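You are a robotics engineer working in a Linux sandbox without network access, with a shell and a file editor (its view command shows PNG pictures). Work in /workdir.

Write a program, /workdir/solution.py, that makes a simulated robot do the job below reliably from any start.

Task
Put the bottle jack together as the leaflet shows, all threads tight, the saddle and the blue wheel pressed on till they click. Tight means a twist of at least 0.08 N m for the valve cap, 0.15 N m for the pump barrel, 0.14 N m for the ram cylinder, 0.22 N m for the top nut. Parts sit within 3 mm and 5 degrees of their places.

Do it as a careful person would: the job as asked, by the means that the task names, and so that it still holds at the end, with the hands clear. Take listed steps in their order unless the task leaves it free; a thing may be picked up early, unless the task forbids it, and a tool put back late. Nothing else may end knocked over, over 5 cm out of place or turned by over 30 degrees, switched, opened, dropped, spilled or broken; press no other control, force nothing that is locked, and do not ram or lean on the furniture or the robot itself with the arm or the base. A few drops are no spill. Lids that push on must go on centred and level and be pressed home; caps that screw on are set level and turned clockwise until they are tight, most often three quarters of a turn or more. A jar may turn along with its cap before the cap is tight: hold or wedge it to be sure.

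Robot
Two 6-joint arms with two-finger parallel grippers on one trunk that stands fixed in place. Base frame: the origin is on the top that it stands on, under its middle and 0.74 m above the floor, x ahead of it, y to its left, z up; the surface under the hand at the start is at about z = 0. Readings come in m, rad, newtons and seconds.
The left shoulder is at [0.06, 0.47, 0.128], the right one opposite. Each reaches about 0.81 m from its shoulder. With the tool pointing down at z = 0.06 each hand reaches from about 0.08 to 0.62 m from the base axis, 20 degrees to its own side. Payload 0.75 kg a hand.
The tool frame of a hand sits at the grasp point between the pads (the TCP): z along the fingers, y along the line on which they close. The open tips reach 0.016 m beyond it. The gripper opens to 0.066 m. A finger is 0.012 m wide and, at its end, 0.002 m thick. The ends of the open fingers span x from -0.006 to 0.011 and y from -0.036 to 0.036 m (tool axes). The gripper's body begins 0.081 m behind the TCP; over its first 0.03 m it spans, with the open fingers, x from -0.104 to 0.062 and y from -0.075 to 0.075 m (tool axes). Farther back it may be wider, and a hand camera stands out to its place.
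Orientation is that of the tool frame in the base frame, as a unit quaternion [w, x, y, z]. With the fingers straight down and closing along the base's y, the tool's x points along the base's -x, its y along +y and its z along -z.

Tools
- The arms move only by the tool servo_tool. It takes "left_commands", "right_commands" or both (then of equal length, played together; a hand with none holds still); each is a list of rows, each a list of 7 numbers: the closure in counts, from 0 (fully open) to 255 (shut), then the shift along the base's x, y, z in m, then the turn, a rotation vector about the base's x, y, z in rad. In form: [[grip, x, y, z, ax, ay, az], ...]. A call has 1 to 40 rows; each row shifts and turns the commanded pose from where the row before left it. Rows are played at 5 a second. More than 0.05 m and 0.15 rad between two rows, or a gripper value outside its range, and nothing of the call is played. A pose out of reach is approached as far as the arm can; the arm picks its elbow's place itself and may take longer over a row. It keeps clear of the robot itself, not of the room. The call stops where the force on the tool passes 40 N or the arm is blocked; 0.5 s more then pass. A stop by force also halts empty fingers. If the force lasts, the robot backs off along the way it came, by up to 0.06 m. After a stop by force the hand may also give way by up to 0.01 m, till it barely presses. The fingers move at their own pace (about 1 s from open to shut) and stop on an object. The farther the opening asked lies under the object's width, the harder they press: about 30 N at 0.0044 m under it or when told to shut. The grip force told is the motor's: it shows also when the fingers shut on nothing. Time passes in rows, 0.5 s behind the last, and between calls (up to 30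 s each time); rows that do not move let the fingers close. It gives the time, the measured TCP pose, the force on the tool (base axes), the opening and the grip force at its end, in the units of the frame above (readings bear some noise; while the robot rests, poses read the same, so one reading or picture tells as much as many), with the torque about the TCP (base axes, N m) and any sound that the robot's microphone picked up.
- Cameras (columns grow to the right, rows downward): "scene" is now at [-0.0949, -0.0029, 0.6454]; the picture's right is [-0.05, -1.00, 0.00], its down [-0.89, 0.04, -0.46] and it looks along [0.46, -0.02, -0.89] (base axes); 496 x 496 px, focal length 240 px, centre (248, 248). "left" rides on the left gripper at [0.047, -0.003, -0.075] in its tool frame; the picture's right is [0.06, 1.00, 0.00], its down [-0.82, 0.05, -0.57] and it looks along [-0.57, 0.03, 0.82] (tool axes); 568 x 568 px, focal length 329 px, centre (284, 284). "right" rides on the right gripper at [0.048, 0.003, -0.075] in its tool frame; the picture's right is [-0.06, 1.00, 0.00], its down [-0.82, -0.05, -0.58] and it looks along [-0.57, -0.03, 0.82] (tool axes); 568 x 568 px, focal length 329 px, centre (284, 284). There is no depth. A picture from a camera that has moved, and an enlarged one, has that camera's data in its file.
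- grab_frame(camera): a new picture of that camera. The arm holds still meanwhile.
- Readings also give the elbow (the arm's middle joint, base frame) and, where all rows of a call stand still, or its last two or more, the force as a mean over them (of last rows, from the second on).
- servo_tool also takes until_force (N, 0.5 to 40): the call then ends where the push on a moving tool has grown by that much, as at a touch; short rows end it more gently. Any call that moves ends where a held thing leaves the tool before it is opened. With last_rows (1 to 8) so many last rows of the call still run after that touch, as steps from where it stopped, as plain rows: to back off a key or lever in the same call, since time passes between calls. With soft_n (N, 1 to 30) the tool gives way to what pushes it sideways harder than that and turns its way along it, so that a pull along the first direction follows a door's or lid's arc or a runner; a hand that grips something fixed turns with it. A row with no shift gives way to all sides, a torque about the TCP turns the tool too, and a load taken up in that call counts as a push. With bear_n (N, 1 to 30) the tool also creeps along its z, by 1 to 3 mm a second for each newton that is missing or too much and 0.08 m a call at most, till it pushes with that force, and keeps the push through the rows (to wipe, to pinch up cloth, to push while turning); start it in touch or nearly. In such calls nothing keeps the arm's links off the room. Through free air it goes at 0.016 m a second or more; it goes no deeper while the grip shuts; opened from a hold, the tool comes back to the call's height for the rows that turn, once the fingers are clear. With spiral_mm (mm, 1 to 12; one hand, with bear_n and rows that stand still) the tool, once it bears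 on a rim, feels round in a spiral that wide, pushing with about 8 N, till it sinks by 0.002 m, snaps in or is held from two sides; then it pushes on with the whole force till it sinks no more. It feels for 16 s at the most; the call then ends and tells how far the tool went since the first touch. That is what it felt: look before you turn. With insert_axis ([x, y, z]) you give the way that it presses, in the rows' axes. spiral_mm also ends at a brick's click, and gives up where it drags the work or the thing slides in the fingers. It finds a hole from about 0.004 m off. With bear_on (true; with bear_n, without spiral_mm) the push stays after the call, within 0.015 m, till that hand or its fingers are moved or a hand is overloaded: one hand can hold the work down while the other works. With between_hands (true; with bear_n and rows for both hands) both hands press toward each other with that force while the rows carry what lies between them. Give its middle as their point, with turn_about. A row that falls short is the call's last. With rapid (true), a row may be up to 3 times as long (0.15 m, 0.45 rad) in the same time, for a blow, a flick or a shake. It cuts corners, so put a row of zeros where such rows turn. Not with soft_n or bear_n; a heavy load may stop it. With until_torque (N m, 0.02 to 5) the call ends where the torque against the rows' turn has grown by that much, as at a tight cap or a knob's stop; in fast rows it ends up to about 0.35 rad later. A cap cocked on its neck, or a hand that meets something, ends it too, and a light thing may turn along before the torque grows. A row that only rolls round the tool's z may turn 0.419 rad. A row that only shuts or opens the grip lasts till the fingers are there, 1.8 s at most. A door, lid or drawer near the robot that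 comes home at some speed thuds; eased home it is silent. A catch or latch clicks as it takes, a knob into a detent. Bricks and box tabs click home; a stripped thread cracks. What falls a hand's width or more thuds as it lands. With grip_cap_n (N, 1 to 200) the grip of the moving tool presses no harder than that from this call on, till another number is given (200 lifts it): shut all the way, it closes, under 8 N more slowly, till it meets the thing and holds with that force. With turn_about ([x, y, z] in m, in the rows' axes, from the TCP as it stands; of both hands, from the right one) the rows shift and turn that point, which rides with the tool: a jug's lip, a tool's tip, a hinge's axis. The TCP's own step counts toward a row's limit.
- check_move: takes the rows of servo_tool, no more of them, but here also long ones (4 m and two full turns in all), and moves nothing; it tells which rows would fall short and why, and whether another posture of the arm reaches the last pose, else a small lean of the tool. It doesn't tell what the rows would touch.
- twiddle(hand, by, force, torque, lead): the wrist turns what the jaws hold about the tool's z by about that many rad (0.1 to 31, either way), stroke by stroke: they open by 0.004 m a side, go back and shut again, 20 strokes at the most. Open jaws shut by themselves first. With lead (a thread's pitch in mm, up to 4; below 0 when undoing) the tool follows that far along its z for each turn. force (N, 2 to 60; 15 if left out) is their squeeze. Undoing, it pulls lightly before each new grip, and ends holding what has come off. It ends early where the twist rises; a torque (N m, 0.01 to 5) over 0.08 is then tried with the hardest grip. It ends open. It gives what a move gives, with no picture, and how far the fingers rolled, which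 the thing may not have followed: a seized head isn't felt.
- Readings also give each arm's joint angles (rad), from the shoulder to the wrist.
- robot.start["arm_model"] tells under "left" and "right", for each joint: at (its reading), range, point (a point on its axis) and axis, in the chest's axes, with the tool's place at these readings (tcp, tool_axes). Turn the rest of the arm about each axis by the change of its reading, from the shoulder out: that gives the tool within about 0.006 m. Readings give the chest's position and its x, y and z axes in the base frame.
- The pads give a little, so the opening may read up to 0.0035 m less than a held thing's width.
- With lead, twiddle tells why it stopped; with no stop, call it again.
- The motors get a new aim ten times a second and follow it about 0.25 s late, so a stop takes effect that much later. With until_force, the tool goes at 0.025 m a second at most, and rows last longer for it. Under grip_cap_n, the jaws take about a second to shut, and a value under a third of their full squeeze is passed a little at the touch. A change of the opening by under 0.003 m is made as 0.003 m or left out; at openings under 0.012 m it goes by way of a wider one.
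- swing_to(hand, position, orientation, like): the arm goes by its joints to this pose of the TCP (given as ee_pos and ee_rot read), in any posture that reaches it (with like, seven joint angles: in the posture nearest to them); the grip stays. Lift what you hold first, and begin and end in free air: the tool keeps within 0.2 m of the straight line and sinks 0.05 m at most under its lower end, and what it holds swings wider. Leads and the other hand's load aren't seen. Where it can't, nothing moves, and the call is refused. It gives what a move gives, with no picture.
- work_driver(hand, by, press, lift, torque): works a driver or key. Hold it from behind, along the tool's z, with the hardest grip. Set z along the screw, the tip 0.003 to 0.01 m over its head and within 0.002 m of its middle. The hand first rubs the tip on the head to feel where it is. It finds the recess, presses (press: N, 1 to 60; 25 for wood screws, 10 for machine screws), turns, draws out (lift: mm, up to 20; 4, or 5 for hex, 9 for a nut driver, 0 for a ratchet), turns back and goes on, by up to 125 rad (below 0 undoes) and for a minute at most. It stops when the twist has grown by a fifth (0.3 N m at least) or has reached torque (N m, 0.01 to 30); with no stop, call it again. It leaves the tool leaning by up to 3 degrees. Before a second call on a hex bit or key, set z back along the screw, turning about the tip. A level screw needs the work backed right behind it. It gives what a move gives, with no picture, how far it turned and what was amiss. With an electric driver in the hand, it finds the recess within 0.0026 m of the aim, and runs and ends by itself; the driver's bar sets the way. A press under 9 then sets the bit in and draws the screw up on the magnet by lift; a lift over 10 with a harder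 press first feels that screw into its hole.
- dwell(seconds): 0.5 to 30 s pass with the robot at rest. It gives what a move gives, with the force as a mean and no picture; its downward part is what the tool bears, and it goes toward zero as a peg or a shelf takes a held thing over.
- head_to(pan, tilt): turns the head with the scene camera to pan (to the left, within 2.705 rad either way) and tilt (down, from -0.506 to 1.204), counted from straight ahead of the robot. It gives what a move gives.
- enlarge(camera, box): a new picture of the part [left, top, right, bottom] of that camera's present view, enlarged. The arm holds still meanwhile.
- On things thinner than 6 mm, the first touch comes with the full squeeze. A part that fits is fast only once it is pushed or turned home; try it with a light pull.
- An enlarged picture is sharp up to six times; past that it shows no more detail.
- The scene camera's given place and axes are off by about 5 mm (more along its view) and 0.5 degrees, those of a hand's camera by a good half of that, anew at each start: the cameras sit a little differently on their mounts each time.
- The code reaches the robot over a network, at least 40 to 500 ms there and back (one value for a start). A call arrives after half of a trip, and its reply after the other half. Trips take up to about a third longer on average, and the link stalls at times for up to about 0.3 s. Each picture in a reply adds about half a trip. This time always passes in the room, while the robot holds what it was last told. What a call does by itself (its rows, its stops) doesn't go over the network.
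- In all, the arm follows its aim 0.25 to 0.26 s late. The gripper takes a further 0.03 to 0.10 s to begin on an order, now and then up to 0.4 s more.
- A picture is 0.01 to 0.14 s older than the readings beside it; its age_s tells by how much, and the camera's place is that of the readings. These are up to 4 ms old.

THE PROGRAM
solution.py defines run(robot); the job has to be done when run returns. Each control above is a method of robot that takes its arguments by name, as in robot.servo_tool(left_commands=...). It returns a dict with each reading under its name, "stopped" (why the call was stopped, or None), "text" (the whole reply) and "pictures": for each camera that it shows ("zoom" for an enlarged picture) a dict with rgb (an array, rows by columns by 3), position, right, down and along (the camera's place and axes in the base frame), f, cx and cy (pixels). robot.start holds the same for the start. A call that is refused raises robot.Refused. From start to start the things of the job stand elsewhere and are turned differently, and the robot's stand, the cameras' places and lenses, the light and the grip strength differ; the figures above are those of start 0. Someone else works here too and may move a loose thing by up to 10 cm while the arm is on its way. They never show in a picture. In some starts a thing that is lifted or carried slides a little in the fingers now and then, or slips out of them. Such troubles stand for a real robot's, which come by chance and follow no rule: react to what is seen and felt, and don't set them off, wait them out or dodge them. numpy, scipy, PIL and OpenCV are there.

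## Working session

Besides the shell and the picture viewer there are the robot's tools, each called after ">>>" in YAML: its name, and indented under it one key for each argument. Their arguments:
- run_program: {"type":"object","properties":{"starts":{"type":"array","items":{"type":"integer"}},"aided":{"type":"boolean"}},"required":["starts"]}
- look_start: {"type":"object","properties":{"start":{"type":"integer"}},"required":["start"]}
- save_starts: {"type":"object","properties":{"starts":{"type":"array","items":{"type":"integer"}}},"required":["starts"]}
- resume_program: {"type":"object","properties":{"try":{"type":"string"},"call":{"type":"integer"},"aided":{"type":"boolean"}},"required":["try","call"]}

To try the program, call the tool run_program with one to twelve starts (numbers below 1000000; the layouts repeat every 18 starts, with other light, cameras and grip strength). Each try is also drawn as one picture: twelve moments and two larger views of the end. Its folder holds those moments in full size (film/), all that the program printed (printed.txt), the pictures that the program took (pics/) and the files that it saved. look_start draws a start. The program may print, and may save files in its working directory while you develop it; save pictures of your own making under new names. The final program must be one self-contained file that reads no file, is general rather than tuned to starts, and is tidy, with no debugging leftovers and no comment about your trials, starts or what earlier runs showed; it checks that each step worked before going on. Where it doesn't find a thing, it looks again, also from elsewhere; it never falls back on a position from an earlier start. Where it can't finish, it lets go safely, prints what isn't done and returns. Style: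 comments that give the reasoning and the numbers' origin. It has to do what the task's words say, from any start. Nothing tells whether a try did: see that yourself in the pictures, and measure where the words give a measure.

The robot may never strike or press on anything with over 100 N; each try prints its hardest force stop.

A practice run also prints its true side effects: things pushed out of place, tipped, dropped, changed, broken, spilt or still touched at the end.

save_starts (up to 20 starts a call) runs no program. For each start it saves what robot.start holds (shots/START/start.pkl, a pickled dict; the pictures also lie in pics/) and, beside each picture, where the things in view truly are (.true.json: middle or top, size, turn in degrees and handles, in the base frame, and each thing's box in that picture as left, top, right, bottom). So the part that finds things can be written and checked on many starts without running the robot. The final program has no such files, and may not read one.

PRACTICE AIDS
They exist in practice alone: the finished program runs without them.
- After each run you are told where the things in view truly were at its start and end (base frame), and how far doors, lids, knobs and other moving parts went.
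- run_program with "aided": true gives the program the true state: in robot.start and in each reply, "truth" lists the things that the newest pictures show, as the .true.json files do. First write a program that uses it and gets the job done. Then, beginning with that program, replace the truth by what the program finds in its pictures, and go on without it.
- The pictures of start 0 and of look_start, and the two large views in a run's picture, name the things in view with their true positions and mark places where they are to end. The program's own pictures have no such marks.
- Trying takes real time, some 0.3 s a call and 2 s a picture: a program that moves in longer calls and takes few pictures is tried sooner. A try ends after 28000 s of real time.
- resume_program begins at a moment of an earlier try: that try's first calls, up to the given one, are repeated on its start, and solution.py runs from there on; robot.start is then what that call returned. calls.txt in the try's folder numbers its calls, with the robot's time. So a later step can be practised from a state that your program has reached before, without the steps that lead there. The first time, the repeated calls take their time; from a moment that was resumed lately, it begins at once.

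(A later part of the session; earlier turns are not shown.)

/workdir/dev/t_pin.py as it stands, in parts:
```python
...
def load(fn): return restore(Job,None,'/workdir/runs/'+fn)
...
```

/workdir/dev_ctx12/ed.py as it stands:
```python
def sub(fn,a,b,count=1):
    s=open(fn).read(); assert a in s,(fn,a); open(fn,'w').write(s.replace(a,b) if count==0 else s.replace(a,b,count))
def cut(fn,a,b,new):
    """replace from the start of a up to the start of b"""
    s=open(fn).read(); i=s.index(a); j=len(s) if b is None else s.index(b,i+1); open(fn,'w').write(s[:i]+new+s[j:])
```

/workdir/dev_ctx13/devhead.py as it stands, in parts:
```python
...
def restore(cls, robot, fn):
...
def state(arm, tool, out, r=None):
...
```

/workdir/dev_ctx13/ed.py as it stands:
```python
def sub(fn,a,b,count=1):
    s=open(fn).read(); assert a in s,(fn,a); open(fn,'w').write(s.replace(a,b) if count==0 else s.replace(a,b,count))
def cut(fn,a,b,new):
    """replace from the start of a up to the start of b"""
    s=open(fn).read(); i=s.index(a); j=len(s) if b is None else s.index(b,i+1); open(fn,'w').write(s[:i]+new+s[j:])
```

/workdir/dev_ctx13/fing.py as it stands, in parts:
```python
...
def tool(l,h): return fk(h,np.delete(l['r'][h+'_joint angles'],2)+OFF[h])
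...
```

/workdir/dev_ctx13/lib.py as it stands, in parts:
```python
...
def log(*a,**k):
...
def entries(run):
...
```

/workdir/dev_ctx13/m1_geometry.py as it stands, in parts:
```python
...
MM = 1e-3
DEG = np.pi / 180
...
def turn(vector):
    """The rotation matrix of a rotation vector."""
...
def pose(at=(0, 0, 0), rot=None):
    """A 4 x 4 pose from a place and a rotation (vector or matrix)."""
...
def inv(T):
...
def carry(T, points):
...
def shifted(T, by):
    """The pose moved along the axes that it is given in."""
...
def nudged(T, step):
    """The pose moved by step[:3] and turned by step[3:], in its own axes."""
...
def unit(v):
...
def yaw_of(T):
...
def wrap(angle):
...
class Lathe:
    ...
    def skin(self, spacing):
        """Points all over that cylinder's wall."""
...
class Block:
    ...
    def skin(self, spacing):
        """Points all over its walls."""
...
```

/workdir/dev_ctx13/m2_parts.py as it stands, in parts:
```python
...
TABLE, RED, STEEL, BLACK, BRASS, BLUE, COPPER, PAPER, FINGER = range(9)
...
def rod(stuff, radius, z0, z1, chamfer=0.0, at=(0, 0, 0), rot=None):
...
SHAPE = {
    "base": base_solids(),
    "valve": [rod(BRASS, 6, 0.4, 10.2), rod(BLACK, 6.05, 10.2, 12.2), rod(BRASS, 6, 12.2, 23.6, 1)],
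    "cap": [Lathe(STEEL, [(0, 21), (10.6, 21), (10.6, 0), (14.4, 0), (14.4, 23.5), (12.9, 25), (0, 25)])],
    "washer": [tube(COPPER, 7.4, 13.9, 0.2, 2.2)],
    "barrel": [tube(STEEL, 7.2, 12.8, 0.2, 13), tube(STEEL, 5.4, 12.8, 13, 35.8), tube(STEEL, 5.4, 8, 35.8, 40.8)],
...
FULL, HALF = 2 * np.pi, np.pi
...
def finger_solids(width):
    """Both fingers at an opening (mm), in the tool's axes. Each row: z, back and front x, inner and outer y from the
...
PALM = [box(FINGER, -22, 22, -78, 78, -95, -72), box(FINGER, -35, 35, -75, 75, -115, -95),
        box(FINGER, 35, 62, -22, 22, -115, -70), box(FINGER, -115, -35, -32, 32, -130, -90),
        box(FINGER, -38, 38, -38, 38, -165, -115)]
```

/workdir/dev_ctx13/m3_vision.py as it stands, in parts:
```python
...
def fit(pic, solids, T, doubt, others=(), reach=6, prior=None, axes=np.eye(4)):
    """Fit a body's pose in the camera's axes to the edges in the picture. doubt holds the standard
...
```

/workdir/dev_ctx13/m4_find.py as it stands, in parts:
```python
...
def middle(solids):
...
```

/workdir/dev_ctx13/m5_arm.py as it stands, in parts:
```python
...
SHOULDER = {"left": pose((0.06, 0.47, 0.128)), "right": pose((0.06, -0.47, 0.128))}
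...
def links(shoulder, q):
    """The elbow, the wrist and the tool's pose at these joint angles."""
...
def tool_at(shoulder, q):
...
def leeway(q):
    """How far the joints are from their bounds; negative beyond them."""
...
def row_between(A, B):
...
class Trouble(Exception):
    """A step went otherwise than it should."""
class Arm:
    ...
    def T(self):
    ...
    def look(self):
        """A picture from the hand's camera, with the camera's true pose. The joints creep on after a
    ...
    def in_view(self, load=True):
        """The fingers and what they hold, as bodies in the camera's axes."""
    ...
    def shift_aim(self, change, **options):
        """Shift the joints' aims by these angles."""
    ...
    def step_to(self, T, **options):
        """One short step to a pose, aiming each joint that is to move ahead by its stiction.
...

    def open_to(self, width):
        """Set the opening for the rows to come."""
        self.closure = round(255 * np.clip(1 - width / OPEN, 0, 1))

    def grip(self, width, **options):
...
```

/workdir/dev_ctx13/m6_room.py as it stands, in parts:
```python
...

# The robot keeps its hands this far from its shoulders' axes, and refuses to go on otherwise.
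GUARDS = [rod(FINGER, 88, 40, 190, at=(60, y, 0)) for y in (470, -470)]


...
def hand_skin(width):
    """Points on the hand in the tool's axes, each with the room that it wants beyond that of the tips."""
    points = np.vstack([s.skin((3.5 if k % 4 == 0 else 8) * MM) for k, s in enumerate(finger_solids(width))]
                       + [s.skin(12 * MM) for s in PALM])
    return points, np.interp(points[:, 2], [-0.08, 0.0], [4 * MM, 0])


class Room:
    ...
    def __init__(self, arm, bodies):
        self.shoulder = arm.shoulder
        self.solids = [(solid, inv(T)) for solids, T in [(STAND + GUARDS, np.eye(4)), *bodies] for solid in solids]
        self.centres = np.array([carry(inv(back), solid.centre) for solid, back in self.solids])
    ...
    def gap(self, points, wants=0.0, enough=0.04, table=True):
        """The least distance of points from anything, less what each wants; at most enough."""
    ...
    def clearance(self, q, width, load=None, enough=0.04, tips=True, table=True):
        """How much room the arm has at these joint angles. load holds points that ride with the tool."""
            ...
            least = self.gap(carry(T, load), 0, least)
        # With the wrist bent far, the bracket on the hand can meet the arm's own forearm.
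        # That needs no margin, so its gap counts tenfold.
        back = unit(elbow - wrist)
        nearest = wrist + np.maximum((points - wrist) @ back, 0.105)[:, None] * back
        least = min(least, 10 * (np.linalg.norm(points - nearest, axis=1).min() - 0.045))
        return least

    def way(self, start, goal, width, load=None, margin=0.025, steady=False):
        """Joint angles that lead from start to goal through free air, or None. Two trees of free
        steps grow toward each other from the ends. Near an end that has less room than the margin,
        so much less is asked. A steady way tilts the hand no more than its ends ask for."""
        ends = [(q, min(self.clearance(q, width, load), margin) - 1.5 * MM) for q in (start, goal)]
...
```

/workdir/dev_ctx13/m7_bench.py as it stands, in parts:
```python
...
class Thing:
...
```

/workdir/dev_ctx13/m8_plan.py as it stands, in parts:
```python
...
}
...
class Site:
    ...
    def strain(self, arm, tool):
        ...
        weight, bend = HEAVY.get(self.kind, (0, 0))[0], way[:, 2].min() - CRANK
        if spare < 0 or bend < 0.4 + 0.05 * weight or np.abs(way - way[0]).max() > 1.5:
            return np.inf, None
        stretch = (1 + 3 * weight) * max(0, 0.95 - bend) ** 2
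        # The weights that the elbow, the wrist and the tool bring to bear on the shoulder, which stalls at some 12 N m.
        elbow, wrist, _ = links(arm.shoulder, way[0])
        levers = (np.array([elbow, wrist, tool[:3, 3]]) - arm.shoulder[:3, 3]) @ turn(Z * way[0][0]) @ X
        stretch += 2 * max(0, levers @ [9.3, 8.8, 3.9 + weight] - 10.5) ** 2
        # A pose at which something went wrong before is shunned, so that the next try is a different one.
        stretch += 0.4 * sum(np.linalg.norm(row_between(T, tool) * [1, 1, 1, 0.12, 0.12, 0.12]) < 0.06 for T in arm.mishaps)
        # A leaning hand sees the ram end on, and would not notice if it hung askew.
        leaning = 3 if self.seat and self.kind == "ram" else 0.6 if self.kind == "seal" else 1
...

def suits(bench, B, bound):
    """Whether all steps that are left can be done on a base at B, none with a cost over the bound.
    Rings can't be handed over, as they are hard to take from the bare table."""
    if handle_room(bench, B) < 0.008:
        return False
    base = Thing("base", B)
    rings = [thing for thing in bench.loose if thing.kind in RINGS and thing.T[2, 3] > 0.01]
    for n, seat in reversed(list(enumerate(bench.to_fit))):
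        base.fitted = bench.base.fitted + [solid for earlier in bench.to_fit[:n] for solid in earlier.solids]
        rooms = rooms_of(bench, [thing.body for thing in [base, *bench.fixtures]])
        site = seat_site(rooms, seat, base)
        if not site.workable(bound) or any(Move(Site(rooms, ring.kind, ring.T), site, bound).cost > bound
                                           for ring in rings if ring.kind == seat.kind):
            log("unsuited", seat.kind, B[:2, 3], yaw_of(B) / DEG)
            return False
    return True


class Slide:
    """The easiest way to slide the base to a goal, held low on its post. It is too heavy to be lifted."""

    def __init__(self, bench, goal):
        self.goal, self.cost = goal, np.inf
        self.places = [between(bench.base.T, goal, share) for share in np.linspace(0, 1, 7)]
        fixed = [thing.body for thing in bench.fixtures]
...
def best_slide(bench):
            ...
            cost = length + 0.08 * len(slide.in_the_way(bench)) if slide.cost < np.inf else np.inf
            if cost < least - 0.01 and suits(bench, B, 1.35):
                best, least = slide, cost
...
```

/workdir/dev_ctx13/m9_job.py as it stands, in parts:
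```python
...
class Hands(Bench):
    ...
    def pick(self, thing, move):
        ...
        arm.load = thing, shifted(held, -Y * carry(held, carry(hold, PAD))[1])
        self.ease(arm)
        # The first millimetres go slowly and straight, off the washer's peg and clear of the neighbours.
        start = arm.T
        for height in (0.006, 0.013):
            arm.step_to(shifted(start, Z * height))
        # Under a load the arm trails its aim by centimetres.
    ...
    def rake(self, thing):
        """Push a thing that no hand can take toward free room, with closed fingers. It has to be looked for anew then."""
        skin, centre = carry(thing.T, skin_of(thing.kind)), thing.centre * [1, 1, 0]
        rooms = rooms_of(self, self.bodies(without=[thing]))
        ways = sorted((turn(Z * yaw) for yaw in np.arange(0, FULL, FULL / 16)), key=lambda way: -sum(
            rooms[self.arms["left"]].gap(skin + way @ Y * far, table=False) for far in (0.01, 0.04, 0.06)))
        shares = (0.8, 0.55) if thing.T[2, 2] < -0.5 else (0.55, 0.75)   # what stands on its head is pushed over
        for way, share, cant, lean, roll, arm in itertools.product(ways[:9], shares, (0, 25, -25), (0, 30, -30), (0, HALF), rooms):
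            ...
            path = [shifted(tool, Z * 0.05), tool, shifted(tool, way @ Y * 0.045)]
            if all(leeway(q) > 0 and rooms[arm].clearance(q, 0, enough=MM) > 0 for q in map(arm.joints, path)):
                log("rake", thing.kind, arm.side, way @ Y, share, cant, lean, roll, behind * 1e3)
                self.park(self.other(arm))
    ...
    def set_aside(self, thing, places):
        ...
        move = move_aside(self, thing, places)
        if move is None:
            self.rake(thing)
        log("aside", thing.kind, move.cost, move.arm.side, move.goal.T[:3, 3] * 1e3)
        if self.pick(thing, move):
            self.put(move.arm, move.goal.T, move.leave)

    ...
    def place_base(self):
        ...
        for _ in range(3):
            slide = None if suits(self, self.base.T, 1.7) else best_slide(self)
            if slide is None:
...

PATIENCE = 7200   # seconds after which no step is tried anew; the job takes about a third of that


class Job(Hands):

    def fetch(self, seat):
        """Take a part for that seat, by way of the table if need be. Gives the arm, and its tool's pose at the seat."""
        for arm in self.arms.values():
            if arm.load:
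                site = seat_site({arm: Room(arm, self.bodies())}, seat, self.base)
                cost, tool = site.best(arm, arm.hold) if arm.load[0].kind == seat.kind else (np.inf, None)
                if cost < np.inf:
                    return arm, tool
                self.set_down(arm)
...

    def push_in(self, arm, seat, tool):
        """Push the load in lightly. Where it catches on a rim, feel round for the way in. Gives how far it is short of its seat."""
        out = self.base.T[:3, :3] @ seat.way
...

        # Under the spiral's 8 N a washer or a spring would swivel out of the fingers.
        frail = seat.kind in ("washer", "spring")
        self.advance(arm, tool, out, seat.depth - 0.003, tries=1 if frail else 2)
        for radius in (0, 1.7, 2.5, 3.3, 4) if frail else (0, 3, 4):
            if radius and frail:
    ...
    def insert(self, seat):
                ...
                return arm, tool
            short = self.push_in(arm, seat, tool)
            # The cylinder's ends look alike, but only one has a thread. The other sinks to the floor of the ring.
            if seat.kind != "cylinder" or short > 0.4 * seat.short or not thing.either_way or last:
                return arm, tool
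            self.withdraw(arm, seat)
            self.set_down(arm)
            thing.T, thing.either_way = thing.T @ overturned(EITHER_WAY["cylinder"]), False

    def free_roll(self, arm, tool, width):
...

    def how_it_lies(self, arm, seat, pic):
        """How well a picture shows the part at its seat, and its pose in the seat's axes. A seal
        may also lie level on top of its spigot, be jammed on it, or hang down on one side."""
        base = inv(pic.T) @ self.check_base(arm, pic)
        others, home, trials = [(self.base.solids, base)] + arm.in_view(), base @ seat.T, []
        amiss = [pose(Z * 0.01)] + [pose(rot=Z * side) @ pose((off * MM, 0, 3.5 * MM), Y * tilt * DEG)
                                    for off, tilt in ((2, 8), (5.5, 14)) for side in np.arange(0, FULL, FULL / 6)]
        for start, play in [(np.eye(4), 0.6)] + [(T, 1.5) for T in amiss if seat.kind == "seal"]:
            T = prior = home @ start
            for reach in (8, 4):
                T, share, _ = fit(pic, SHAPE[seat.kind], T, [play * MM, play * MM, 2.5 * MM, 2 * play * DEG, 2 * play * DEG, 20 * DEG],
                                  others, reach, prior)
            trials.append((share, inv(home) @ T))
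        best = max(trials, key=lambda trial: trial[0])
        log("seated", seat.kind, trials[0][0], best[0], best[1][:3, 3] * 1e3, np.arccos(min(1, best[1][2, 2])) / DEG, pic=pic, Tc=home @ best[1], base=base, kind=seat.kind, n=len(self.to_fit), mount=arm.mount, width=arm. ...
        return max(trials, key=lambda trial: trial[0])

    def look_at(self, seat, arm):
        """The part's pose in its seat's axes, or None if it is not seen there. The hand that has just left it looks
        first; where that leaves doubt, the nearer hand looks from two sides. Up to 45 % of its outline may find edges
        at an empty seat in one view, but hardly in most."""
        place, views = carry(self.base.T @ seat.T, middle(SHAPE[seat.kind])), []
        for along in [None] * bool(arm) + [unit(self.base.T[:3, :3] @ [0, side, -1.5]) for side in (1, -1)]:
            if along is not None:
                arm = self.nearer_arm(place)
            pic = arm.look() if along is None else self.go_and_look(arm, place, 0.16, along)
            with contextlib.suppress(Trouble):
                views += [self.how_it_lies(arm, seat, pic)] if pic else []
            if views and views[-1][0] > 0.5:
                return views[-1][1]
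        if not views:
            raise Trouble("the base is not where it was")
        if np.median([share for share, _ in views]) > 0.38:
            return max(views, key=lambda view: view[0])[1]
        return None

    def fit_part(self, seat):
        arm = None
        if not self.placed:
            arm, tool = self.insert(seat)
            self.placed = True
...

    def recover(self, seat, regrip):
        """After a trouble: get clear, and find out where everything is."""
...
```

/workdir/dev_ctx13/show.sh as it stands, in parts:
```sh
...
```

```bash
cd /workdir/dev; cp -r /workdir/dev /workdir/dev_ctx14 2>/dev/null; python3 - <<'E'
from ed import *
# --- hand skin, self guard
sub('m6_room.py','''# The robot keeps its hands this far from its shoulders' axes, and refuses to go on otherwise.
GUARDS = [rod(FINGER, 88, 40, 190, at=(60, y, 0)) for y in (470, -470)]
''','''# The robot keeps its hands this far from its shoulders' axes, and refuses to go on otherwise. By its own readings, it also
# keeps these points of a hand (mm, tool's axes) so far from the middle of the arm's foot, as check_move tells.
GUARDS = [rod(FINGER, 88, 40, 190, at=(60, y, 0)) for y in (470, -470)]
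GUARDED = np.array([(0, y, z, far) for y in (36, -36) for z, far in ((-5, 123), (-59, 148))]) * MM
''')
sub('m6_room.py','''    points = np.vstack([s.skin((3.5 if k % 4 == 0 else 8) * MM) for k, s in enumerate(finger_solids(width))]
                       + [s.skin(12 * MM) for s in PALM])
''','''    undersides = [np.mgrid[low[0]:high[0]:0.012, low[1]:high[1]:0.012, high[2]:1].reshape(3, -1).T
                  for low, high in ((s.corners.min(axis=0), s.corners.max(axis=0)) for s in PALM[:4])]
    points = np.vstack([s.skin((3.5 if k % 4 == 0 else 8) * MM) for k, s in enumerate(finger_solids(width))]
                       + [s.skin(12 * MM) for s in PALM] + undersides)
''')
sub('m6_room.py','''        self.shoulder = arm.shoulder
''','''        self.shoulder, self.offsets, self.told_shoulder = arm.shoulder, arm.offsets, SHOULDER[arm.side]
''')
sub('m6_room.py','''        # With the wrist bent far, the bracket on the hand can meet the arm's own forearm.
        # That needs no margin, so its gap counts tenfold.
''','''        # With the wrist bent far, the bracket on the hand can meet the arm's own forearm.
        # That needs no margin, nor does the robot's guard round the arm's foot, so these gaps count tenfold.
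''')
sub('m6_room.py','''        least = min(least, 10 * (np.linalg.norm(points - nearest, axis=1).min() - 0.045))
        return least
''','''        least = min(least, 10 * (np.linalg.norm(points - nearest, axis=1).min() - 0.045))
        foot = self.told_shoulder[:3, 3] * [1, 1, 0] + Z * 0.026
        if np.linalg.norm(T[:3, 3] - foot) < 0.24:
            guarded = carry(tool_at(self.told_shoulder, q - self.offsets), GUARDED[:, :3])
            least = min(least, 10 * np.min(np.linalg.norm(guarded - foot, axis=1) - GUARDED[:, 3]))
        return least
''')
# --- stall
sub('m8_plan.py','''        if spare < 0 or bend < 0.4 + 0.05 * weight or np.abs(way - way[0]).max() > 1.5:
            return np.inf, None
        stretch = (1 + 3 * weight) * max(0, 0.95 - bend) ** 2
        # The weights that the elbow, the wrist and the tool bring to bear on the shoulder, which stalls at some 12 N m.
        elbow, wrist, _ = links(arm.shoulder, way[0])
        levers = (np.array([elbow, wrist, tool[:3, 3]]) - arm.shoulder[:3, 3]) @ turn(Z * way[0][0]) @ X
        stretch += 2 * max(0, levers @ [9.3, 8.8, 3.9 + weight] - 10.5) ** 2
''','''        # The weights that the elbow, the wrist and the tool bring to bear on the shoulder, which stalls at some 12 N m.
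        elbow, wrist, _ = links(arm.shoulder, way[0])
        burden = (np.array([elbow, wrist, tool[:3, 3]]) - arm.shoulder[:3, 3]) @ turn(Z * way[0][0]) @ X @ [9.3, 8.8, 3.9 + weight]
        if spare < 0 or bend < 0.4 + 0.05 * weight or burden > 11.6 or np.abs(way - way[0]).max() > 1.5:
            return np.inf, None
        stretch = (1 + 3 * weight) * max(0, 0.95 - bend) ** 2 + 2 * max(0, burden - 10.5) ** 2
''')
E
export OMP_NUM_THREADS=1; cat > /tmp/t.py <<'E'
from lib import *
print(len(hand_skin(30)[0]))
def plan(fn):
    job=restore(Job,None,'/workdir/runs/'+fn)
    for a in job.arms.values(): a.read=PARKED[a.side]-a.offsets; a.load=None
    seat=job.to_fit[0]; thing=[t for t in job.loose if t.kind==seat.kind][0]; t0=time.time()
    b=blocker(job,thing,seat); m=first_move(job,thing,seat)
    print(fn,seat.kind,thing.centre,'blocker',b and b.kind, m and (round(m.cost,2),m.arm.side,m.hold,m.goal.T[:3,3],bool(m.goal.seat)),'%.0fs'%(time.time()-t0))
plan('050_start121/state_6.pkl'); plan('050_start113/state_13.pkl'); plan('050_start124/state_16.pkl'); plan('050_start120/state_16.pkl')
E
python3 - < /tmp/t.py; W=170 ./show.sh 050_start121 "zzz" | grep -E "plan|TROUBLE|slide|aside|rake" | head -40
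```

```text
2110
050_start121/state_6.pkl cylinder [0.5  0.08 0.02] blocker None None 27s
050_start113/state_13.pkl spring [ 0.12 -0.23  0.01] blocker None None 92s
050_start124/state_16.pkl pin [ 0.1  -0.36  0.01] blocker None None 8s
050_start120/state_16.pkl pin [ 0.4  -0.12  0.01] blocker None None 9s
[56] slide left 0.195 [-0. 0.05] -60.000 []
[97] slide left 0.192 [-0. -0.] -15.000 []
[126] plan valve 0.380 left tilts [15, 15] to [302.53 184.13 18.] cam [-0.93 -0.25] hold Hold(station=22.5, lean=-0.2617993877991494, aside=0, cant=0, rise=0)
[160] plan valve 0.147 left tilts [0, 0] to [253.65 152.83 18.] cam [-0.87 0.5] hold Hold(station=22.5, lean=0.0, aside=0, cant=0, rise=0)
[200] plan cap 0.085 left tilts [0, 0] to [302.5 184.1 23.5] cam [-0.87 -0.5] hold Hold(station=15, lean=0.0, aside=0, cant=0, rise=0)
[301] plan cap 0.139 left tilts [15, 15] to [175. 275. 0.] cam [-0.96 0.07] hold Hold(station=15, lean=0.2617993877991494, aside=0, cant=0, rise=0)
[323] plan cap 0.088 left tilts [0, 0] to [249.58 155.74 23.5] cam [-0.87 0.5] hold Hold(station=15, lean=0.0, aside=0, cant=0, rise=0)
[421] plan washer 0.930 left tilts [15, 15] to [346.11 63.9 18.] cam [0.84 0.48] hold Hold(station=1.5, lean=-0.2617993877991494, aside=0, cant=0, rise=0)
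[463] plan barrel 0.658 right tilts [30, 30] to [200. -104.5 12.6] cam [0.72 -0.47] hold Hold(station=32, lean=2.0943951023931953, aside=0, cant=0, rise=0)
[491] plan barrel 1.438 right tilts [45, 45] to [150. 0. 0.] cam [-0.63 -0.32] hold Hold(station=32, lean=0.7853981633974483, aside=0, cant=0, rise=0)
[514] plan barrel 1.105 left tilts [0, 0] to [347.18 64.1 20.3] cam [-1. -0.] hold Hold(station=32, lean=0.0, aside=0, cant=0, rise=0)
[806] plan seal 0.449 left tilts [0, 0] to [296.22 141.19 18.] cam [-1. 0.] hold Hold(station=4, lean=0.0, aside=24.6, cant=0, rise=0)
[890] plan cylinder 8.744 right tilts [45, 45] to [150. -25. 0.] cam [-0.53 -0.47] hold Hold(station=62, lean=0.7853981633974483, aside=0, cant=0, rise=0)
[904] TROUBLE the right arm was stopped in row 2 (right hand): the arm was blocked; the commanded pose is now the measured one
[908] TROUBLE the right arm was stopped in row 5 (right hand): the force on the tool passed its limit at 40 N (the readings are from after the stop); the commanded pose i
[913] TROUBLE the right arm was stopped in row 3 (right hand): the force on the tool passed its limit at 40 N (the readings are from after the stop); the commanded pose i
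[916] TROUBLE the right arm was stopped in row 6 (right hand): the force on the tool passed its limit at 40 N (the readings are from after the stop); the commanded pose i
[944] plan cylinder 0.006 right tilts [0, 0] to [150. 0. 0.] cam [0.67 -0.75] hold Hold(station=100, lean=0.0, aside=0, cant=0, rise=0)
[969] plan cylinder 0.024 left tilts [0, 0] to [296.4 141.09 18.] cam [-0.71 -0.71] hold Hold(station=100, lean=0.0, aside=0, cant=0, rise=0)
[1022] plan cylinder 1.531 left tilts [45, 45] to [350. 357.5 15.6] cam [-0.59 0.39] hold Hold(station=62, lean=-2.356194490192345, aside=0, cant=0, rise=0)
[1048] plan cylinder 1.770 left tilts [30, 60] to [225. 300. 0.] cam [-0.16 -0.47] hold Hold(station=62, lean=1.0471975511965976, aside=0, cant=0, rise=0)
[1075] plan cylinder 0.022 left tilts [0, 0] to [296. 140.78 18.] cam [-0.71 -0.71] hold Hold(station=100, lean=0.0, aside=0, cant=0, rise=0)
[1177] plan ram 0.002 right tilts [0, 0] to [150. -25. 0.] cam [0.67 -0.75] hold Hold(station=126, lean=0.0, aside=0, cant=0, rise=0)
[1201] plan ram 0.641 left tilts [15, 15] to [294.2 143.29 18.] cam [0. 0.97] hold Hold(station=126, lean=-0.2617993877991494, aside=0, cant=0, rise=0)
[1249] plan tank 0.088 left tilts [0, 0] to [292.72 148.07 23.] cam [-0.97 0.26] hold Hold(station=72, lean=0.0, aside=0, cant=0, rise=0)
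[1300] plan seal 1.071 left tilts [38, 38] to [292.03 147.29 109.] cam [-0.71 -0.71] hold Hold(station=(3.5244139796887386), lean=0, aside=(25.400359917923357), cant=0.66
[1331] plan seal 1.104 left tilts [38, 38] to [292.03 147.29 109.] cam [-0.71 -0.71] hold Hold(station=(3.5244139796887386), lean=0, aside=(25.400359917923357), cant=0.66
[1368] plan seal 1.102 left tilts [38, 38] to [292.03 147.29 109.] cam [-0.71 -0.71] hold Hold(station=(3.5244139796887386), lean=0, aside=(25.400359917923357), cant=0.66
[1459] plan nut 0.049 left tilts [0, 0] to [292.03 147.47 114.5] cam [-1. -0.] hold Hold(station=14, lean=0.0, aside=0, cant=0, rise=0)
[1568] plan wheel 0.326 right tilts [15, 15] to [308.3 61.49 22.3] cam [0.25 -0.93] hold Hold(station=11.5, lean=-0.2617993877991494, aside=0, cant=0, rise=0)
[1643] plan saddle 0.329 left tilts [15, 15] to [291.81 149.01 154.5] cam [-0. -0.97] hold Hold(station=10.5, lean=-0.2617993877991494, aside=0, cant=0, rise=0)
[1721] plan spring 0.435 left tilts [15, 15] to [341.68 71.83 56.] cam [-0.84 0.48] hold Hold(station=14.5, lean=0.2617993877991494, aside=0, cant=0, rise=0)
[1763] plan plunger 0.282 left tilts [0, 0] to [341.63 71.48 40.5] cam [-0.97 -0.26] hold Hold(station=40, lean=0.0, aside=0, cant=0, rise=0)
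[1802] plan lever 0.252 right tilts [0, 0] to [187.83 37.83 9.2] cam [0.21 -0.98] hold Hold(station=52, lean=1.5707963267948966, aside=0, cant=0, rise=0)
[1831] plan lever 0.368 left tilts [0, 0] to [316.08 111.44 93.] cam [-1. 0.] hold Hold(station=52, lean=-1.5707963267948966, aside=0, cant=0, rise=0)
[1887] plan pin 0.972 right tilts [30, 30] to [335.46 117.56 93.] cam [0. 0.87] hold Hold(station=46, lean=-1.0471975511965976, aside=0, cant=0, rise=0)
[1926] TROUBLE the pin does not go in
[1947] TROUBLE the pin has swivelled in the fingers
[1974] plan pin 1.994 right tilts [30, 30] to [345.21 127.31 93.] cam [0. 0.87] hold Hold(station=46, lean=-1.0471975511965976, aside=0, cant=0, rise=0)
[2024] TROUBLE the pin does not go in
```

```bash
cd /workdir/dev; python3 - <<'E'
from ed import *
cut('m8_plan.py','def suits(bench, B, bound):','class Slide:','''def suits(bench, B, bound):
    """Whether all steps that are left can be done on a base at B, none with a cost over the bound.
    Rings can't be handed over, as they are hard to take from the bare table. Once the tank is on, the base
    can hardly be slid any more, so the last steps must still be possible if the work has shoved it a little."""
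    if handle_room(bench, B) < 0.008:
        return False
    rings = [thing for thing in bench.loose if thing.kind in RINGS and thing.T[2, 3] > 0.01]

    def site_of(n, T):
        base = Thing("base", T)
        base.fitted = bench.base.fitted + [solid for earlier in bench.to_fit[:n] for solid in earlier.solids]
        return seat_site(rooms_of(bench, [thing.body for thing in [base, *bench.fixtures]]), bench.to_fit[n], base)

    for n, seat in reversed(list(enumerate(bench.to_fit))):
        site = site_of(n, B)
        shoved = [nudged(shifted(B, -0.008 * unit(B[:3, 3])), [0, 0, 0, 0, 0, yaw * DEG]) for yaw in (-5, 5) if seat in STEPS[-5:]]
        if (not site.workable(bound) or not all(site_of(n, T).workable() for T in shoved)
                or any(Move(Site(site.rooms, ring.kind, ring.T), site, bound).cost > bound for ring in rings if ring.kind == seat.kind)):
            log("unsuited", seat.kind, B[:2, 3], yaw_of(B) / DEG)
            return False
    return True


''')
sub('m9_job.py','''        """Push a thing that no hand can take toward free room, with closed fingers. It has to be looked for anew then."""
''','''        """Push a thing that no hand can take toward free room and the table's middle, with
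        closed fingers, and not as it has been tried before. It has to be looked for anew then."""
''')
sub('m9_job.py','''        ways = sorted((turn(Z * yaw) for yaw in np.arange(0, FULL, FULL / 16)), key=lambda way: -sum(
            rooms[self.arms["left"]].gap(skin + way @ Y * far, table=False) for far in (0.01, 0.04, 0.06)))
''','''        ways = sorted((turn(Z * yaw) for yaw in np.arange(0, FULL, FULL / 16)), key=lambda way: 0.02 * way @ Y @ unit(centre - X * 0.3) - sum(
            rooms[self.arms["left"]].gap(skin + way @ Y * far, table=False) for far in (0.01, 0.04, 0.06)))
''')
sub('m9_job.py','''            if all(leeway(q) > 0 and rooms[arm].clearance(q, 0, enough=MM) > 0 for q in map(arm.joints, path)):
''','''            if not arm.mishaps_at(tool, 0.02) and all(leeway(q) > 0 and rooms[arm].clearance(q, 0, enough=MM) > 0 for q in map(arm.joints, path)):
                arm.mishaps.append(tool)
''')
sub('m8_plan.py','''        stretch += 0.4 * sum(np.linalg.norm(row_between(T, tool) * [1, 1, 1, 0.12, 0.12, 0.12]) < 0.06 for T in arm.mishaps)
''','''        stretch += 0.4 * arm.mishaps_at(tool, 0.06)
''')
sub('m5_arm.py','''    def open_to(self, width):
''','''    def mishaps_at(self, tool, within):
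        """How often the present step has gone wrong near that pose of the tool."""
        return sum(np.linalg.norm(row_between(T, tool) * [1, 1, 1, 0.12, 0.12, 0.12]) < within for T in self.mishaps)

    def open_to(self, width):
''')
sub('m9_job.py','''            if move is None:
                self.rake(thing)
            log("plan"''','''            if move is None:
                if not seat_site(rooms_of(self, self.bodies(without=[thing])), seat, self.base).workable():
                    raise Trouble("no hand can get at its seat")
                self.rake(thing)
            log("plan"''')
E
export OMP_NUM_THREADS=1; ls /tmp/bench_* | wc -l; (timeout 570 python3 t_slide.py 0 > /tmp/s0.txt 2>&1 &) ; timeout 570 python3 t_slide.py 1 > /tmp/s1.txt 2>&1; cat /tmp/s0.txt /tmp/s1.txt | sort -n
```

```text
12
2 False 0 116 {} 
4 False 0 150 {'han': 1} 
5 False 0 131 {'han': 1} 
6 False 0 115 {'han': 1} 
8 False 0 152 {} 
9 False 0 58 {} 
10 False 0 144 {'han': 1} 
11 False 0 151 {'han': 1} 
15 False 0 82 {'han': 1} 
```

```bash
cd /workdir/dev; pkill -f t_slide; python3 - <<'E'
from ed import *
sub('m6_room.py','''    undersides = [np.mgrid[low[0]:high[0]:0.012, low[1]:high[1]:0.012, high[2]:1].reshape(3, -1).T
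                  for low, high in ((s.corners.min(axis=0), s.corners.max(axis=0)) for s in PALM[:4])]
''','''    undersides = [[(x, y, high[2]) for x in np.arange(low[0], high[0], 0.012)[1:] for y in np.arange(low[1], high[1], 0.012)[1:]]
                  for low, high in ((s.corners.min(axis=0), s.corners.max(axis=0)) for s in PALM[:4])]
''')
E
export OMP_NUM_THREADS=1; python3 - < /tmp/t.py;  (timeout 450 python3 t_slide.py 0 > /tmp/s0.txt 2>&1 &) ; timeout 450 python3 t_slide.py 1 > /tmp/s1.txt 2>&1; cat /tmp/s0.txt /tmp/s1.txt | sort -n
```

```text
1874
050_start121/state_6.pkl cylinder [0.5  0.08 0.02] blocker None None 8s
050_start113/state_13.pkl spring [ 0.12 -0.23  0.01] blocker None (np.float64(1.51), 'left', Hold(station=14.5, lean=-0.7853981633974483, aside=0, cant=0, rise=0), array([0.11, 0.1 , 0.06]), True) 2s
050_start124/state_16.pkl pin [ 0.1  -0.36  0.01] blocker None None 5s
050_start120/state_16.pkl pin [ 0.4  -0.12  0.01] blocker None None 6s
2 False 0 11 {} by [-0.1   0.05] 0 right cost 0.22 tilt 15 ['cap', 'cylinder']
4 False 8 11 {'was': 1} by [-0.    0.05] 0 left cost 0.26 tilt 15 ['plunger']
5 False 0 11 {'lev': 1} by [-0.    0.05] 0 right cost 0.18 tilt 0 []
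6 False 0 68 {'pin': 5, 'bar': 7} by [-0.    0.17] -15 left cost 0.48 tilt 15 ['tank']
8 False 0 12 {} by [-0. -0.] -15 left cost 0.18 tilt 0 []
9 False 0 29 {} by [-0.15  0.12] -45 right cost 0.20 tilt 0 ['cap', 'valve', 'tank']
10 True 9 0 {} 
11 False 8 11 {'was': 1} by [-0.    0.05] 0 left cost 0.25 tilt 15 []
13 False 0 11 {'pin': 1} by [-0.    0.05] -60 left cost 0.19 tilt 0 []
15 False 0 80 {'pin': 12, 'bar': 5} by [-0.17  0.02] 75 left cost 0.27 tilt 0 ['cylinder', 'plunger']
16 False 0 18 {'was': 1} by [-0.12  0.02] -60 left cost 0.25 tilt 15 []
17 False 9 12 {'was': 1} by [-0.    0.02] 0 left cost 0.27 tilt 15 []
```

```bash
cd /workdir/dev; export OMP_NUM_THREADS=1; cat > /tmp/t2.py <<'E'
from t_site import *
import lib
U=[]
def lg(*a,**k): U.append(a[1][:3])
lib.log=lg
for d in sys.argv[1:]:
    b=restore(Job,None,'/workdir/runs/%s/state_0.pkl'%d)
    for a in b.arms.values(): a.read=PARKED[a.side]-a.offsets; a.load=None
    t0=time.time(); U.clear()
    ok=suits(b,b.base.T,1.7); t1=time.time(); s=None if ok else best_slide(b)
    print(int(d[9:])%18,d,b.base.T[:2,3],round(yaw_of(b.base.T)/DEG),ok,round(t1-t0),round(time.time()-t1),dict(collections.Counter(U)),end=' ')
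    if s: print('by',(s.goal-b.base.T)[:2,3],round(wrap(yaw_of(s.goal)-yaw_of(b.base.T))/DEG),s.arm.side,'cost %.2f'%s.cost,'tilt',round(np.arccos(np.clip(-s.hold[2,2],-1,1))/DEG),[t.kind for t in s.in_the_way(b)],end='')
    print('\n     ',step_costs(b,s.goal if s else b.base.T),flush=True)
E
cp /tmp/t2.py t_suit.py; (timeout 550 python3 t_suit.py 050_start108 050_start111 050_start120 043_start55 > /tmp/s0.txt 2>&1 &) ; timeout 550 python3 t_suit.py 044_start79 050_start122 050_start113 043_start60 > /tmp/s1.txt 2>&1; sleep 20; cat /tmp/s0.txt /tmp/s1.txt
```

```text
0 050_start108 [0.2  0.06] 150 True 13 0 {} 
      val 0.1 cap 0.1 cap 0.1 was 0.6 bar 1.2 sea 0.5 cyl 0.0 ram 0.6 tan 0.1 sea 1.1 nut 0.0 whe 0.2 sad 0.1 spr 0.2 plu 0.3 lev 0.3 pin 0.5 han 0.5
3 050_start111 [0.28 0.06] -90 True 10 0 {} 
      val 0.2 cap 0.1 cap 0.1 was 0.7 bar 1.0 sea 0.5 cyl 0.0 ram 0.6 tan 0.1 sea 1.1 nut 0.1 whe 0.2 sad 0.1 spr 0.2 plu 0.3 lev 0.3 pin 0.6 han 0.5
12 050_start120 [0.17 0.  ] -46 False 0 32 {'pin': 4, 'cap': 1} by [ 0.02 -0.  ] 0 right cost 0.16 tilt 0 []
      val 0.1 cap 0.1 cap 0.1 was 0.8 bar 1.2 sea 0.5 cyl 0.0 ram 0.6 tan 0.1 sea 1.1 nut 0.1 whe 0.2 sad 0.1 spr 0.2 plu 0.3 lev 0.3 pin 0.6 han 0.5
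1 043_start55 [ 0.19 -0.02] 96 True 10 0 {} 
      val 0.1 cap 0.1 cap 0.1 was 0.6 bar 0.9 sea 0.8 cyl 0.0 ram 0.6 tan 0.1 sea 1.1 nut 0.0 whe 0.2 sad 0.1 spr 0.2 plu 0.3 lev 0.3 pin 0.6 han 0.5
7 044_start79 [0.23 0.09] -106 False 0 20 {'pin': 4} by [-0.03 -0.  ] -15 left cost 0.17 tilt 0 []
      val 0.1 cap 0.1 cap 0.1 was 0.7 bar 1.2 sea 0.5 cyl 0.0 ram 0.3 tan 0.1 sea 1.1 nut 0.0 whe 0.3 sad 0.1 spr 0.2 plu 0.3 lev 0.2 pin 0.5 han 0.7
14 050_start122 [0.26 0.08] -112 True 11 0 {} 
      val 0.2 cap 0.1 cap 0.1 was 0.7 bar 1.2 sea 0.5 cyl 0.0 ram 0.5 tan 0.1 sea 1.1 nut 0.0 whe 0.2 sad 0.1 spr 0.2 plu 0.3 lev 0.2 pin 0.5 han 0.5
5 050_start113 [0.15 0.06] 140 True 10 0 {} 
      val 0.1 cap 0.1 cap 0.1 was 0.7 bar 1.0 sea 0.5 cyl 0.0 ram 0.6 tan 0.3 sea 1.1 nut 0.0 whe 0.2 sad 0.1 spr 0.2 plu 0.3 lev 0.3 pin 0.5 han 0.5
6 043_start60 [0.33 0.11] 95 False 0 18 {'pin': 3} by [-0.    0.02] 0 left cost 0.17 tilt 0 []
      val 0.1 cap 0.1 cap 0.1 was 0.6 bar 1.1 sea 0.5 cyl 0.0 ram 0.7 tan 0.2 sea 1.1 nut 0.0 whe 0.2 sad 0.1 spr 0.2 plu 0.3 lev 0.3 pin 0.5 han 0.5
```

```bash
cd /workdir/dev; pgrep -fa "t_suit|t_slide"; diff <(cat ../dev_ctx13/m[0-9]*.py) <(cat m[0-9]*.py) | grep -c '^[<>]'; grep -n "def settle" -A32 m4_find.py
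```

```text
60
128:def settle(pic, solids, T, reach, others=()):
129-    """Fit a body that rests on the table to the picture, within reach pixels: first by its colours, as gleams
130-    and shadows have edges too. Gives a score of up to 1, and the pose, in which it rests as it did."""
131-    # A tall body's top shifts by more pixels than its middle does, so the first match may overshoot.
132-    for reach in (reach, 0.4 * reach, 0.15 * reach)[:3 if reach > 8 else 1]:
133-        score, T = match(pic, solids, T, reach, others)
134-    half = np.abs(carry(pose(rot=T[:3, :3]), np.vstack([s.points for s in solids]) - middle(solids))[:, :2]).max()
135-    for step in (0.003 / half, -0.003 / half, 0.0015 / half, -0.0015 / half) if abs(T[2, 2]) < 0.5 or half > 0.04 else ():
136-        for _ in range(5):
137-            trial = match(pic, solids, spun(solids, T, step), 4, others)
138-            if trial[0] <= score:
139-                break
140-            score, T = trial
141-    centre = carry(T, middle(solids))
142-    frame, found = pose(centre), inv(pic.T) @ T
143-    for reach in (max(6, 2.5 * MM * pic.f / np.linalg.norm(centre - pic.T[:3, 3])), 4):
144-        found, share, _ = fit(pic, solids, found, [3 * MM, 3 * MM, 0.3 * MM, 0.002, 0.002, 0.1], others, reach,
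145-                              inv(pic.T) @ T, inv(T) @ frame)
146-    colour = Stencil(pic, solids, found, others).scores(hues(pic), 0)[0, 0]
147-    moved = pic.T @ found @ inv(T) @ frame
148-    level = pose([*moved[:2, 3], centre[2]], Z * yaw_of(moved)) @ inv(frame) @ T
149-    return (colour + min(share / 0.75, 1)) / 2, level
150-
151-
152-def patches(pic, hue, free):
153-    """The patches of one class where free allows, as (middle pixel, half size in pixels, area in m^2)."""
154-    mask = cv2.morphologyEx(((hues(pic) == hue) & free).astype(np.uint8), cv2.MORPH_OPEN, np.ones((2, 2)))
155-    mask = cv2.morphologyEx(mask, cv2.MORPH_CLOSE, np.ones((5, 5)))
156-    _, _, stats, centres = cv2.connectedComponentsWithStats(mask)
157-    found = []
158-    for (x, y, w, h, area), centre in zip(stats[1:], centres[1:]):
159-        scale = np.linalg.norm(on_plane(pic, centre, 0.015) - pic.T[:3, 3]) / pic.f
160-        if area * scale ** 2 > 50 * MM ** 2:
```

```bash
cd /workdir/dev; python3 - <<'E'
from ed import *
sub('m8_plan.py','def suits(bench, B, bound):','def suits(bench, B, bound, shove):')
sub('m8_plan.py','''    can hardly be slid any more, so the last steps must still be possible if the work has shoved it a little."""''',
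'''    can hardly be slid any more, so the last steps must still be possible if the work shoves it by that much."""''')
sub('m8_plan.py','''        shoved = [nudged(shifted(B, -0.008 * unit(B[:3, 3])), [0, 0, 0, 0, 0, yaw * DEG]) for yaw in (-5, 5) if seat in STEPS[-5:]]
''','''        shoved = [shifted(B, -shove * unit(B[:3, 3])) @ pose(rot=Z * side * shove / 0.1) for side in (-1, 1) if seat in STEPS[-5:]]
''')
sub('m8_plan.py','suits(bench, B, 1.35)','suits(bench, B, 1.35, 0.012)')
sub('m9_job.py','suits(self, self.base.T, 1.7)','suits(self, self.base.T, 1.7, 0.006)')

# --- zigzag entry
sub('m9_job.py','''    def push_in(self, arm, seat, tool):
''','''    def weave(self, arm, tool, depth, across):
        """Go down over the rim of a seat in a zigzag. A washer or a lever that lands on that rim
        swivels in the fingers unfelt; this way it passes over its place before it has tipped far."""
        for side, by in zip((1, -1, 1, -1, 1, -1, 0), (0.7, -0.3, -1.3, -2.3, -3.3, -4.3, -4.3)):
            wound = arm.step_to(shifted(tool, Z * (depth + by * MM) + across * side * 2.5 * MM))
            log("weave", state(arm, tool, Z), wound * 1e3)
            if wound.any():
                arm.shift_aim(-wound)

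    def push_in(self, arm, seat, tool):
''')
sub('m9_job.py','''        # Under the spiral's 8 N a washer or a spring would swivel out of the fingers.
        frail = seat.kind in ("washer", "spring")
        self.advance(arm, tool, out, seat.depth - 0.003, tries=1 if frail else 2)
''','''        # Under the spiral's 8 N these would swivel out of the fingers.
        frail = seat.kind in ("washer", "spring", "lever")
        if seat.kind in ("washer", "lever"):
            self.weave(arm, tool, seat.depth, tool[:3, 1] if seat.kind == "lever" else np.cross(tool[:3, 1], Z))
        else:
            self.advance(arm, tool, out, seat.depth - 0.003, tries=1 if frail else 2)
''')
sub('m9_job.py','''        self.ease(arm)
        for aside in (0, 1.5, -1.5, 3, -3):
''','''        self.ease(arm)
        for width in (opening(arm.width), 0):   # let go for a moment, it lies down flat if it has swivelled
            arm.grip(width)
        for aside in (0, 1.5, -1.5, 3, -3):
''')
sub('m9_job.py','''            short = self.push_in(arm, seat, tool)
''','''            short = self.push_in(arm, seat, tool)
            if seat.kind == "washer":
                arm.jolted = True
                self.check_load(arm, arm.look())
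                log("washer tilt", np.arccos((arm.T @ arm.load[1])[2, 2]) / DEG)
                if (arm.T @ arm.load[1])[2, 2] < np.cos(20 * DEG):
                    raise Trouble("the washer has tipped on its stud")
''')
cut('m9_job.py','    def how_it_lies(self, arm, seat, pic):','    def recover(self, seat, regrip):','''    def how_it_lies(self, arm, seat, pic):
        """How well a picture shows the part at its seat, or in one of the ways in which it may be amiss there, and its pose in the seat's axes."""
        base = inv(pic.T) @ self.check_base(arm, pic)
        others, home, trials = [(self.base.solids, base)] + arm.in_view(), base @ seat.T, []
        for start, play in [(np.eye(4), 0.6)] + [(T, 1.5) for T in AMISS.get(seat.kind, ())]:
            T = prior = home @ start
            for reach in (8, 4):
                T, share, _ = fit(pic, SHAPE[seat.kind], T, [play * MM, play * MM, 2.5 * MM, 2 * play * DEG, 2 * play * DEG,
                                                             (2 if seat.kind == "lever" else 20) * DEG], others, reach, prior)
            trials.append((share, inv(home) @ T))
        best = max(trials, key=lambda trial: trial[0])
        log("seated", seat.kind, trials[0][0], best[0], best[1][:3, 3] * 1e3, np.arccos(min(1, best[1][2, 2])) / DEG, pic=pic, Tc=home @ best[1], base=base, kind=seat.kind, n=len(self.to_fit), mount=arm.mount, width=arm.width)
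        return max(trials, key=lambda trial: trial[0])

    def look_at(self, seat, arm):
        """The part's pose in its seat's axes, or None if it is not seen there. The hand that has just left it looks
        first; where that leaves doubt, the nearer hand looks from two sides. Up to 45 % of its outline may find edges
        at an empty seat in one view, but hardly in most."""
        place, views = carry(self.base.T @ seat.T, middle(SHAPE[seat.kind])), []
        for along in [None] * bool(arm) + [unit(self.base.T[:3, :3] @ [0, side, -1.5]) for side in (1, -1)]:
            if along is not None:
                arm = self.nearer_arm(place)
            pic = arm.look() if along is None else self.go_and_look(arm, place, 0.16, along)
            with contextlib.suppress(Trouble):
                views += [self.how_it_lies(arm, seat, pic)] if pic else []
            if views and views[-1][0] > 0.5:
                return views[-1][1]
        if not views:
            raise Trouble("the base is not where it was")
        if np.median([share for share, _ in views]) > 0.38:
            return max(views, key=lambda view: view[0])[1]
        return None

    def lies_right(self, arm, seat):
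        """Whether the part is seen on its seat. A washer or lever that is amiss there is taken up again."""
        lie = self.look_at(seat, arm)
        if lie is not None and seat.kind in AMISS and (abs(lie[2, 3]) > 3 * MM or lie[2, 2] < np.cos(15 * DEG)):
            self.placed = False
            self.loose.append(Thing(seat.kind, self.base.T @ seat.T @ lie))
            self.fetch(seat)
            return False
        return lie is not None

    def fit_part(self, seat):
        arm = None
        if not self.placed:
            arm, tool = self.insert(seat)
            self.placed = True
        if seat.kind in SCREWED:
            if arm is None:
                arm, tool = self.reach_over(seat, HOLDS[seat.kind][1][0], HOLDS[seat.kind][0] * MM)
            self.screw(arm, seat, tool)
        elif seat.kind in CLICKED:
            arm = self.click(arm, seat)
        elif seat.kind == "tank" and arm:
            self.bear(arm, -Z, 12, 2)   # firmly onto its seal
        elif seat.kind == "lever" and arm:
            self.push_lever_home(arm, seat, tool)
        if arm:
            self.let_go(arm)
        if not (self.press_seal if seat.kind == "seal" else self.lies_right)(arm, seat):
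            self.placed = False
            raise Trouble("the %s is not on its seat" % seat.kind)
        self.base.fitted = self.base.fitted + seat.solids
        self.to_fit.pop(0)
        self.placed = False
        for arm in self.arms.values():
            arm.mishaps.clear()

''')
sub('m9_job.py','''PATIENCE = 7200   # seconds after which no step is tried anew; the job takes about a third of that
''','''PATIENCE = 7200   # seconds after which no step is tried anew; the job takes about a third of that


def tipped(off, height, tilt):
    """The poses of a ring that is so many mm off its seat and over it, and hangs down by so many degrees, to six sides."""
    return [pose(rot=Z * side) @ pose((off * MM, 0, height * MM), Y * tilt * DEG) for side in np.arange(0, FULL, FULL / 6)]


# How a part may lie at its seat without being home, in the seat's axes. A seal lies level on its spigot, is jammed on it or
# hangs down on one side; the washer leans on its stud; the lever is short of the fork's back, or has its nose on top of it.
AMISS = {"seal": [pose(Z * 0.01), *tipped(2, 3.5, 8), *tipped(5.5, 3.5, 14)], "washer": tipped(3.5, 9.7, 44),
         "lever": [*(pose(Z * by * MM) for by in (5, 9, 13)), pose((-0.024, 0, 0.0067), Y * 24 * DEG)]}
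''')
E
export OMP_NUM_THREADS=1; cat > /tmp/t.py <<'E'
from lib import *
for run in sorted(glob.glob('../runs/050_*'))+sorted(glob.glob('../runs/044_*')):
    for e in entries(os.path.basename(run)):
        if e['text'].startswith('seated') and e['kind'] in ('washer','lever') and 'n' in e:
            seat=STEPS[len(STEPS)-e['n']]; solids=SHAPE['base']+[s for x in STEPS[:len(STEPS)-e['n']] for s in x.solids]
            pic=e['pic']; base=e['base']; others=[(solids,base),(finger_solids(round(e['width']/MM)),inv(e['mount']))]; home=base@seat.T; tr=[]
            for start,play in [(np.eye(4),0.6)]+[(T,1.5) for T in AMISS[seat.kind]]:
                T=prior=home@start
                for reach in (8,4):
                    T,share,_=fit(pic,SHAPE[seat.kind],T,[play*MM,play*MM,2.5*MM,2*play*DEG,2*play*DEG,(2 if seat.kind=='lever' else 20)*DEG],others,reach,prior)
                tr.append((share,inv(home)@T))
            b=max(tr[1:],key=lambda t:t[0])
            print(run[8:],e['call'],seat.kind,'%.2f z%.1f'%(tr[0][0],tr[0][1][2,3]*1e3),'| %.2f'%b[0],(b[1][:3,3]*1e3).round(1),round(np.arccos(min(1,b[1][2,2]))/DEG),'  <<<' if b[0]>tr[0][0] else '')
E
python3 - < /tmp/t.py
```

```text
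050_start108 431 washer 0.62 z0.3 | 0.37 [2.8 0.5 9.8] 44 
050_start108 1902 lever 0.80 z-0.3 | 0.59 [-0.1  0.3  4.5] 1 
050_start110 481 washer 0.64 z0.9 | 0.39 [2.  0.3 9.3] 44 
050_start110 1587 lever 0.75 z-0.9 | 0.62 [-0.2  0.8  5.1] 1 
050_start111 375 washer 0.61 z0.4 | 0.49 [ 2.  -0.1  9.4] 43 
050_start111 1557 lever 0.82 z0.0 | 0.63 [0.1 0.5 4.3] 2 
050_start112 478 washer 0.64 z-0.4 | 0.40 [2.9 0.8 9.5] 43 
050_start112 1697 lever 0.81 z-0.0 | 0.81 [-0.2 -0.4  2. ] 2   <<<
050_start113 419 washer 0.57 z-1.7 | 0.33 [-1.4 -1.4  8.7] 44 
050_start113 1761 lever 0.74 z1.2 | 0.72 [ 0.  -0.1  1.8] 0 
050_start116 406 washer 0.44 z0.5 | 0.39 [2.1 0.4 9.9] 44 
050_start116 409 washer 0.72 z0.4 | 0.42 [-1.  -2.1  9.9] 44 
050_start116 1896 lever 0.77 z-0.6 | 0.60 [-0.1 -1.3  4.6] 2 
050_start117 503 washer 0.62 z0.5 | 0.41 [2.2 0.4 9.4] 44 
050_start117 1629 lever 0.75 z-0.6 | 0.56 [0.  0.9 3.7] 1 
050_start120 779 washer 0.58 z0.7 | 0.37 [1.7 1.6 9.2] 44 
050_start120 1979 lever 0.76 z-0.4 | 0.60 [ 0.1 -0.9  5.3] 2 
050_start121 463 washer 0.62 z1.0 | 0.43 [1.6 1.5 9.3] 44 
050_start121 1887 lever 0.62 z-0.2 | 0.76 [-0.1  0.4  7.9] 2   <<<
050_start122 420 washer 0.53 z1.3 | 0.38 [2.2 1.  9.9] 44 
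050_start122 1602 lever 0.33 z-0.5 | 0.36 [-0.7 -0.4  3. ] 2   <<<
050_start122 1606 lever 0.67 z0.8 | 0.67 [ 1.5 -0.6  3.6] 4 
050_start123 518 washer 0.57 z0.3 | 0.34 [2.9 0.8 9.7] 44 
050_start123 1880 lever 0.77 z-0.2 | 0.77 [-0.5  0.1  2.1] 1 
050_start124 420 washer 0.63 z2.3 | 0.67 [1.4 0.5 9.2] 45   <<<
050_start124 1780 lever 0.84 z0.4 | 0.73 [-0.1 -0.   4.9] 1 
044_start73 522 washer 0.64 z1.0 | 0.39 [2.7 1.4 9.8] 44 
044_start73 1913 lever 0.81 z-0.8 | 0.71 [ 0.4 -0.   4.5] 1 
044_start75 398 washer 0.59 z1.6 | 0.44 [1.4 0.6 9.2] 44 
044_start75 2472 lever 0.80 z-0.7 | 0.60 [-0.1  0.   4.5] 1 
044_start76 578 washer 0.56 z0.8 | 0.51 [ 2.  -0.   9.4] 44 
044_start76 1890 lever 0.80 z0.4 | 0.84 [-1.1 -1.1  3.2] 1   <<<
044_start79 449 washer 0.57 z0.9 | 0.49 [ 1.9 -0.   9.4] 44 
044_start79 1684 lever 0.57 z0.2 | 0.76 [ 0.1  0.2 12.3] 3   <<<
044_start80 416 washer 0.39 z0.8 | 0.41 [ 2.5  0.5 10.9] 44   <<<
044_start80 419 washer 0.65 z1.1 | 0.39 [ 0.4 -2.3  9.8] 44 
044_start83 414 washer 0.63 z0.4 | 0.46 [2.3 0.4 9.4] 44 
044_start84 603 washer 0.66 z1.2 | 0.36 [-0.9  2.   9. ] 43 
044_start85 664 washer 0.59 z1.1 | 0.44 [2.1 1.3 9.7] 44 
044_start86 409 washer 0.48 z-0.6 | 0.29 [1.7 2.1 9.8] 44 
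044_start87 615 washer 0.64 z0.4 | 0.38 [2.8 0.8 9.8] 44 
044_start87 2006 lever 0.81 z1.2 | 0.78 [-0.4 -0.1  1.7] 1 
044_start88 435 washer 0.54 z3.5 | 0.58 [-0.   0.3  9.5] 43   <<<
```

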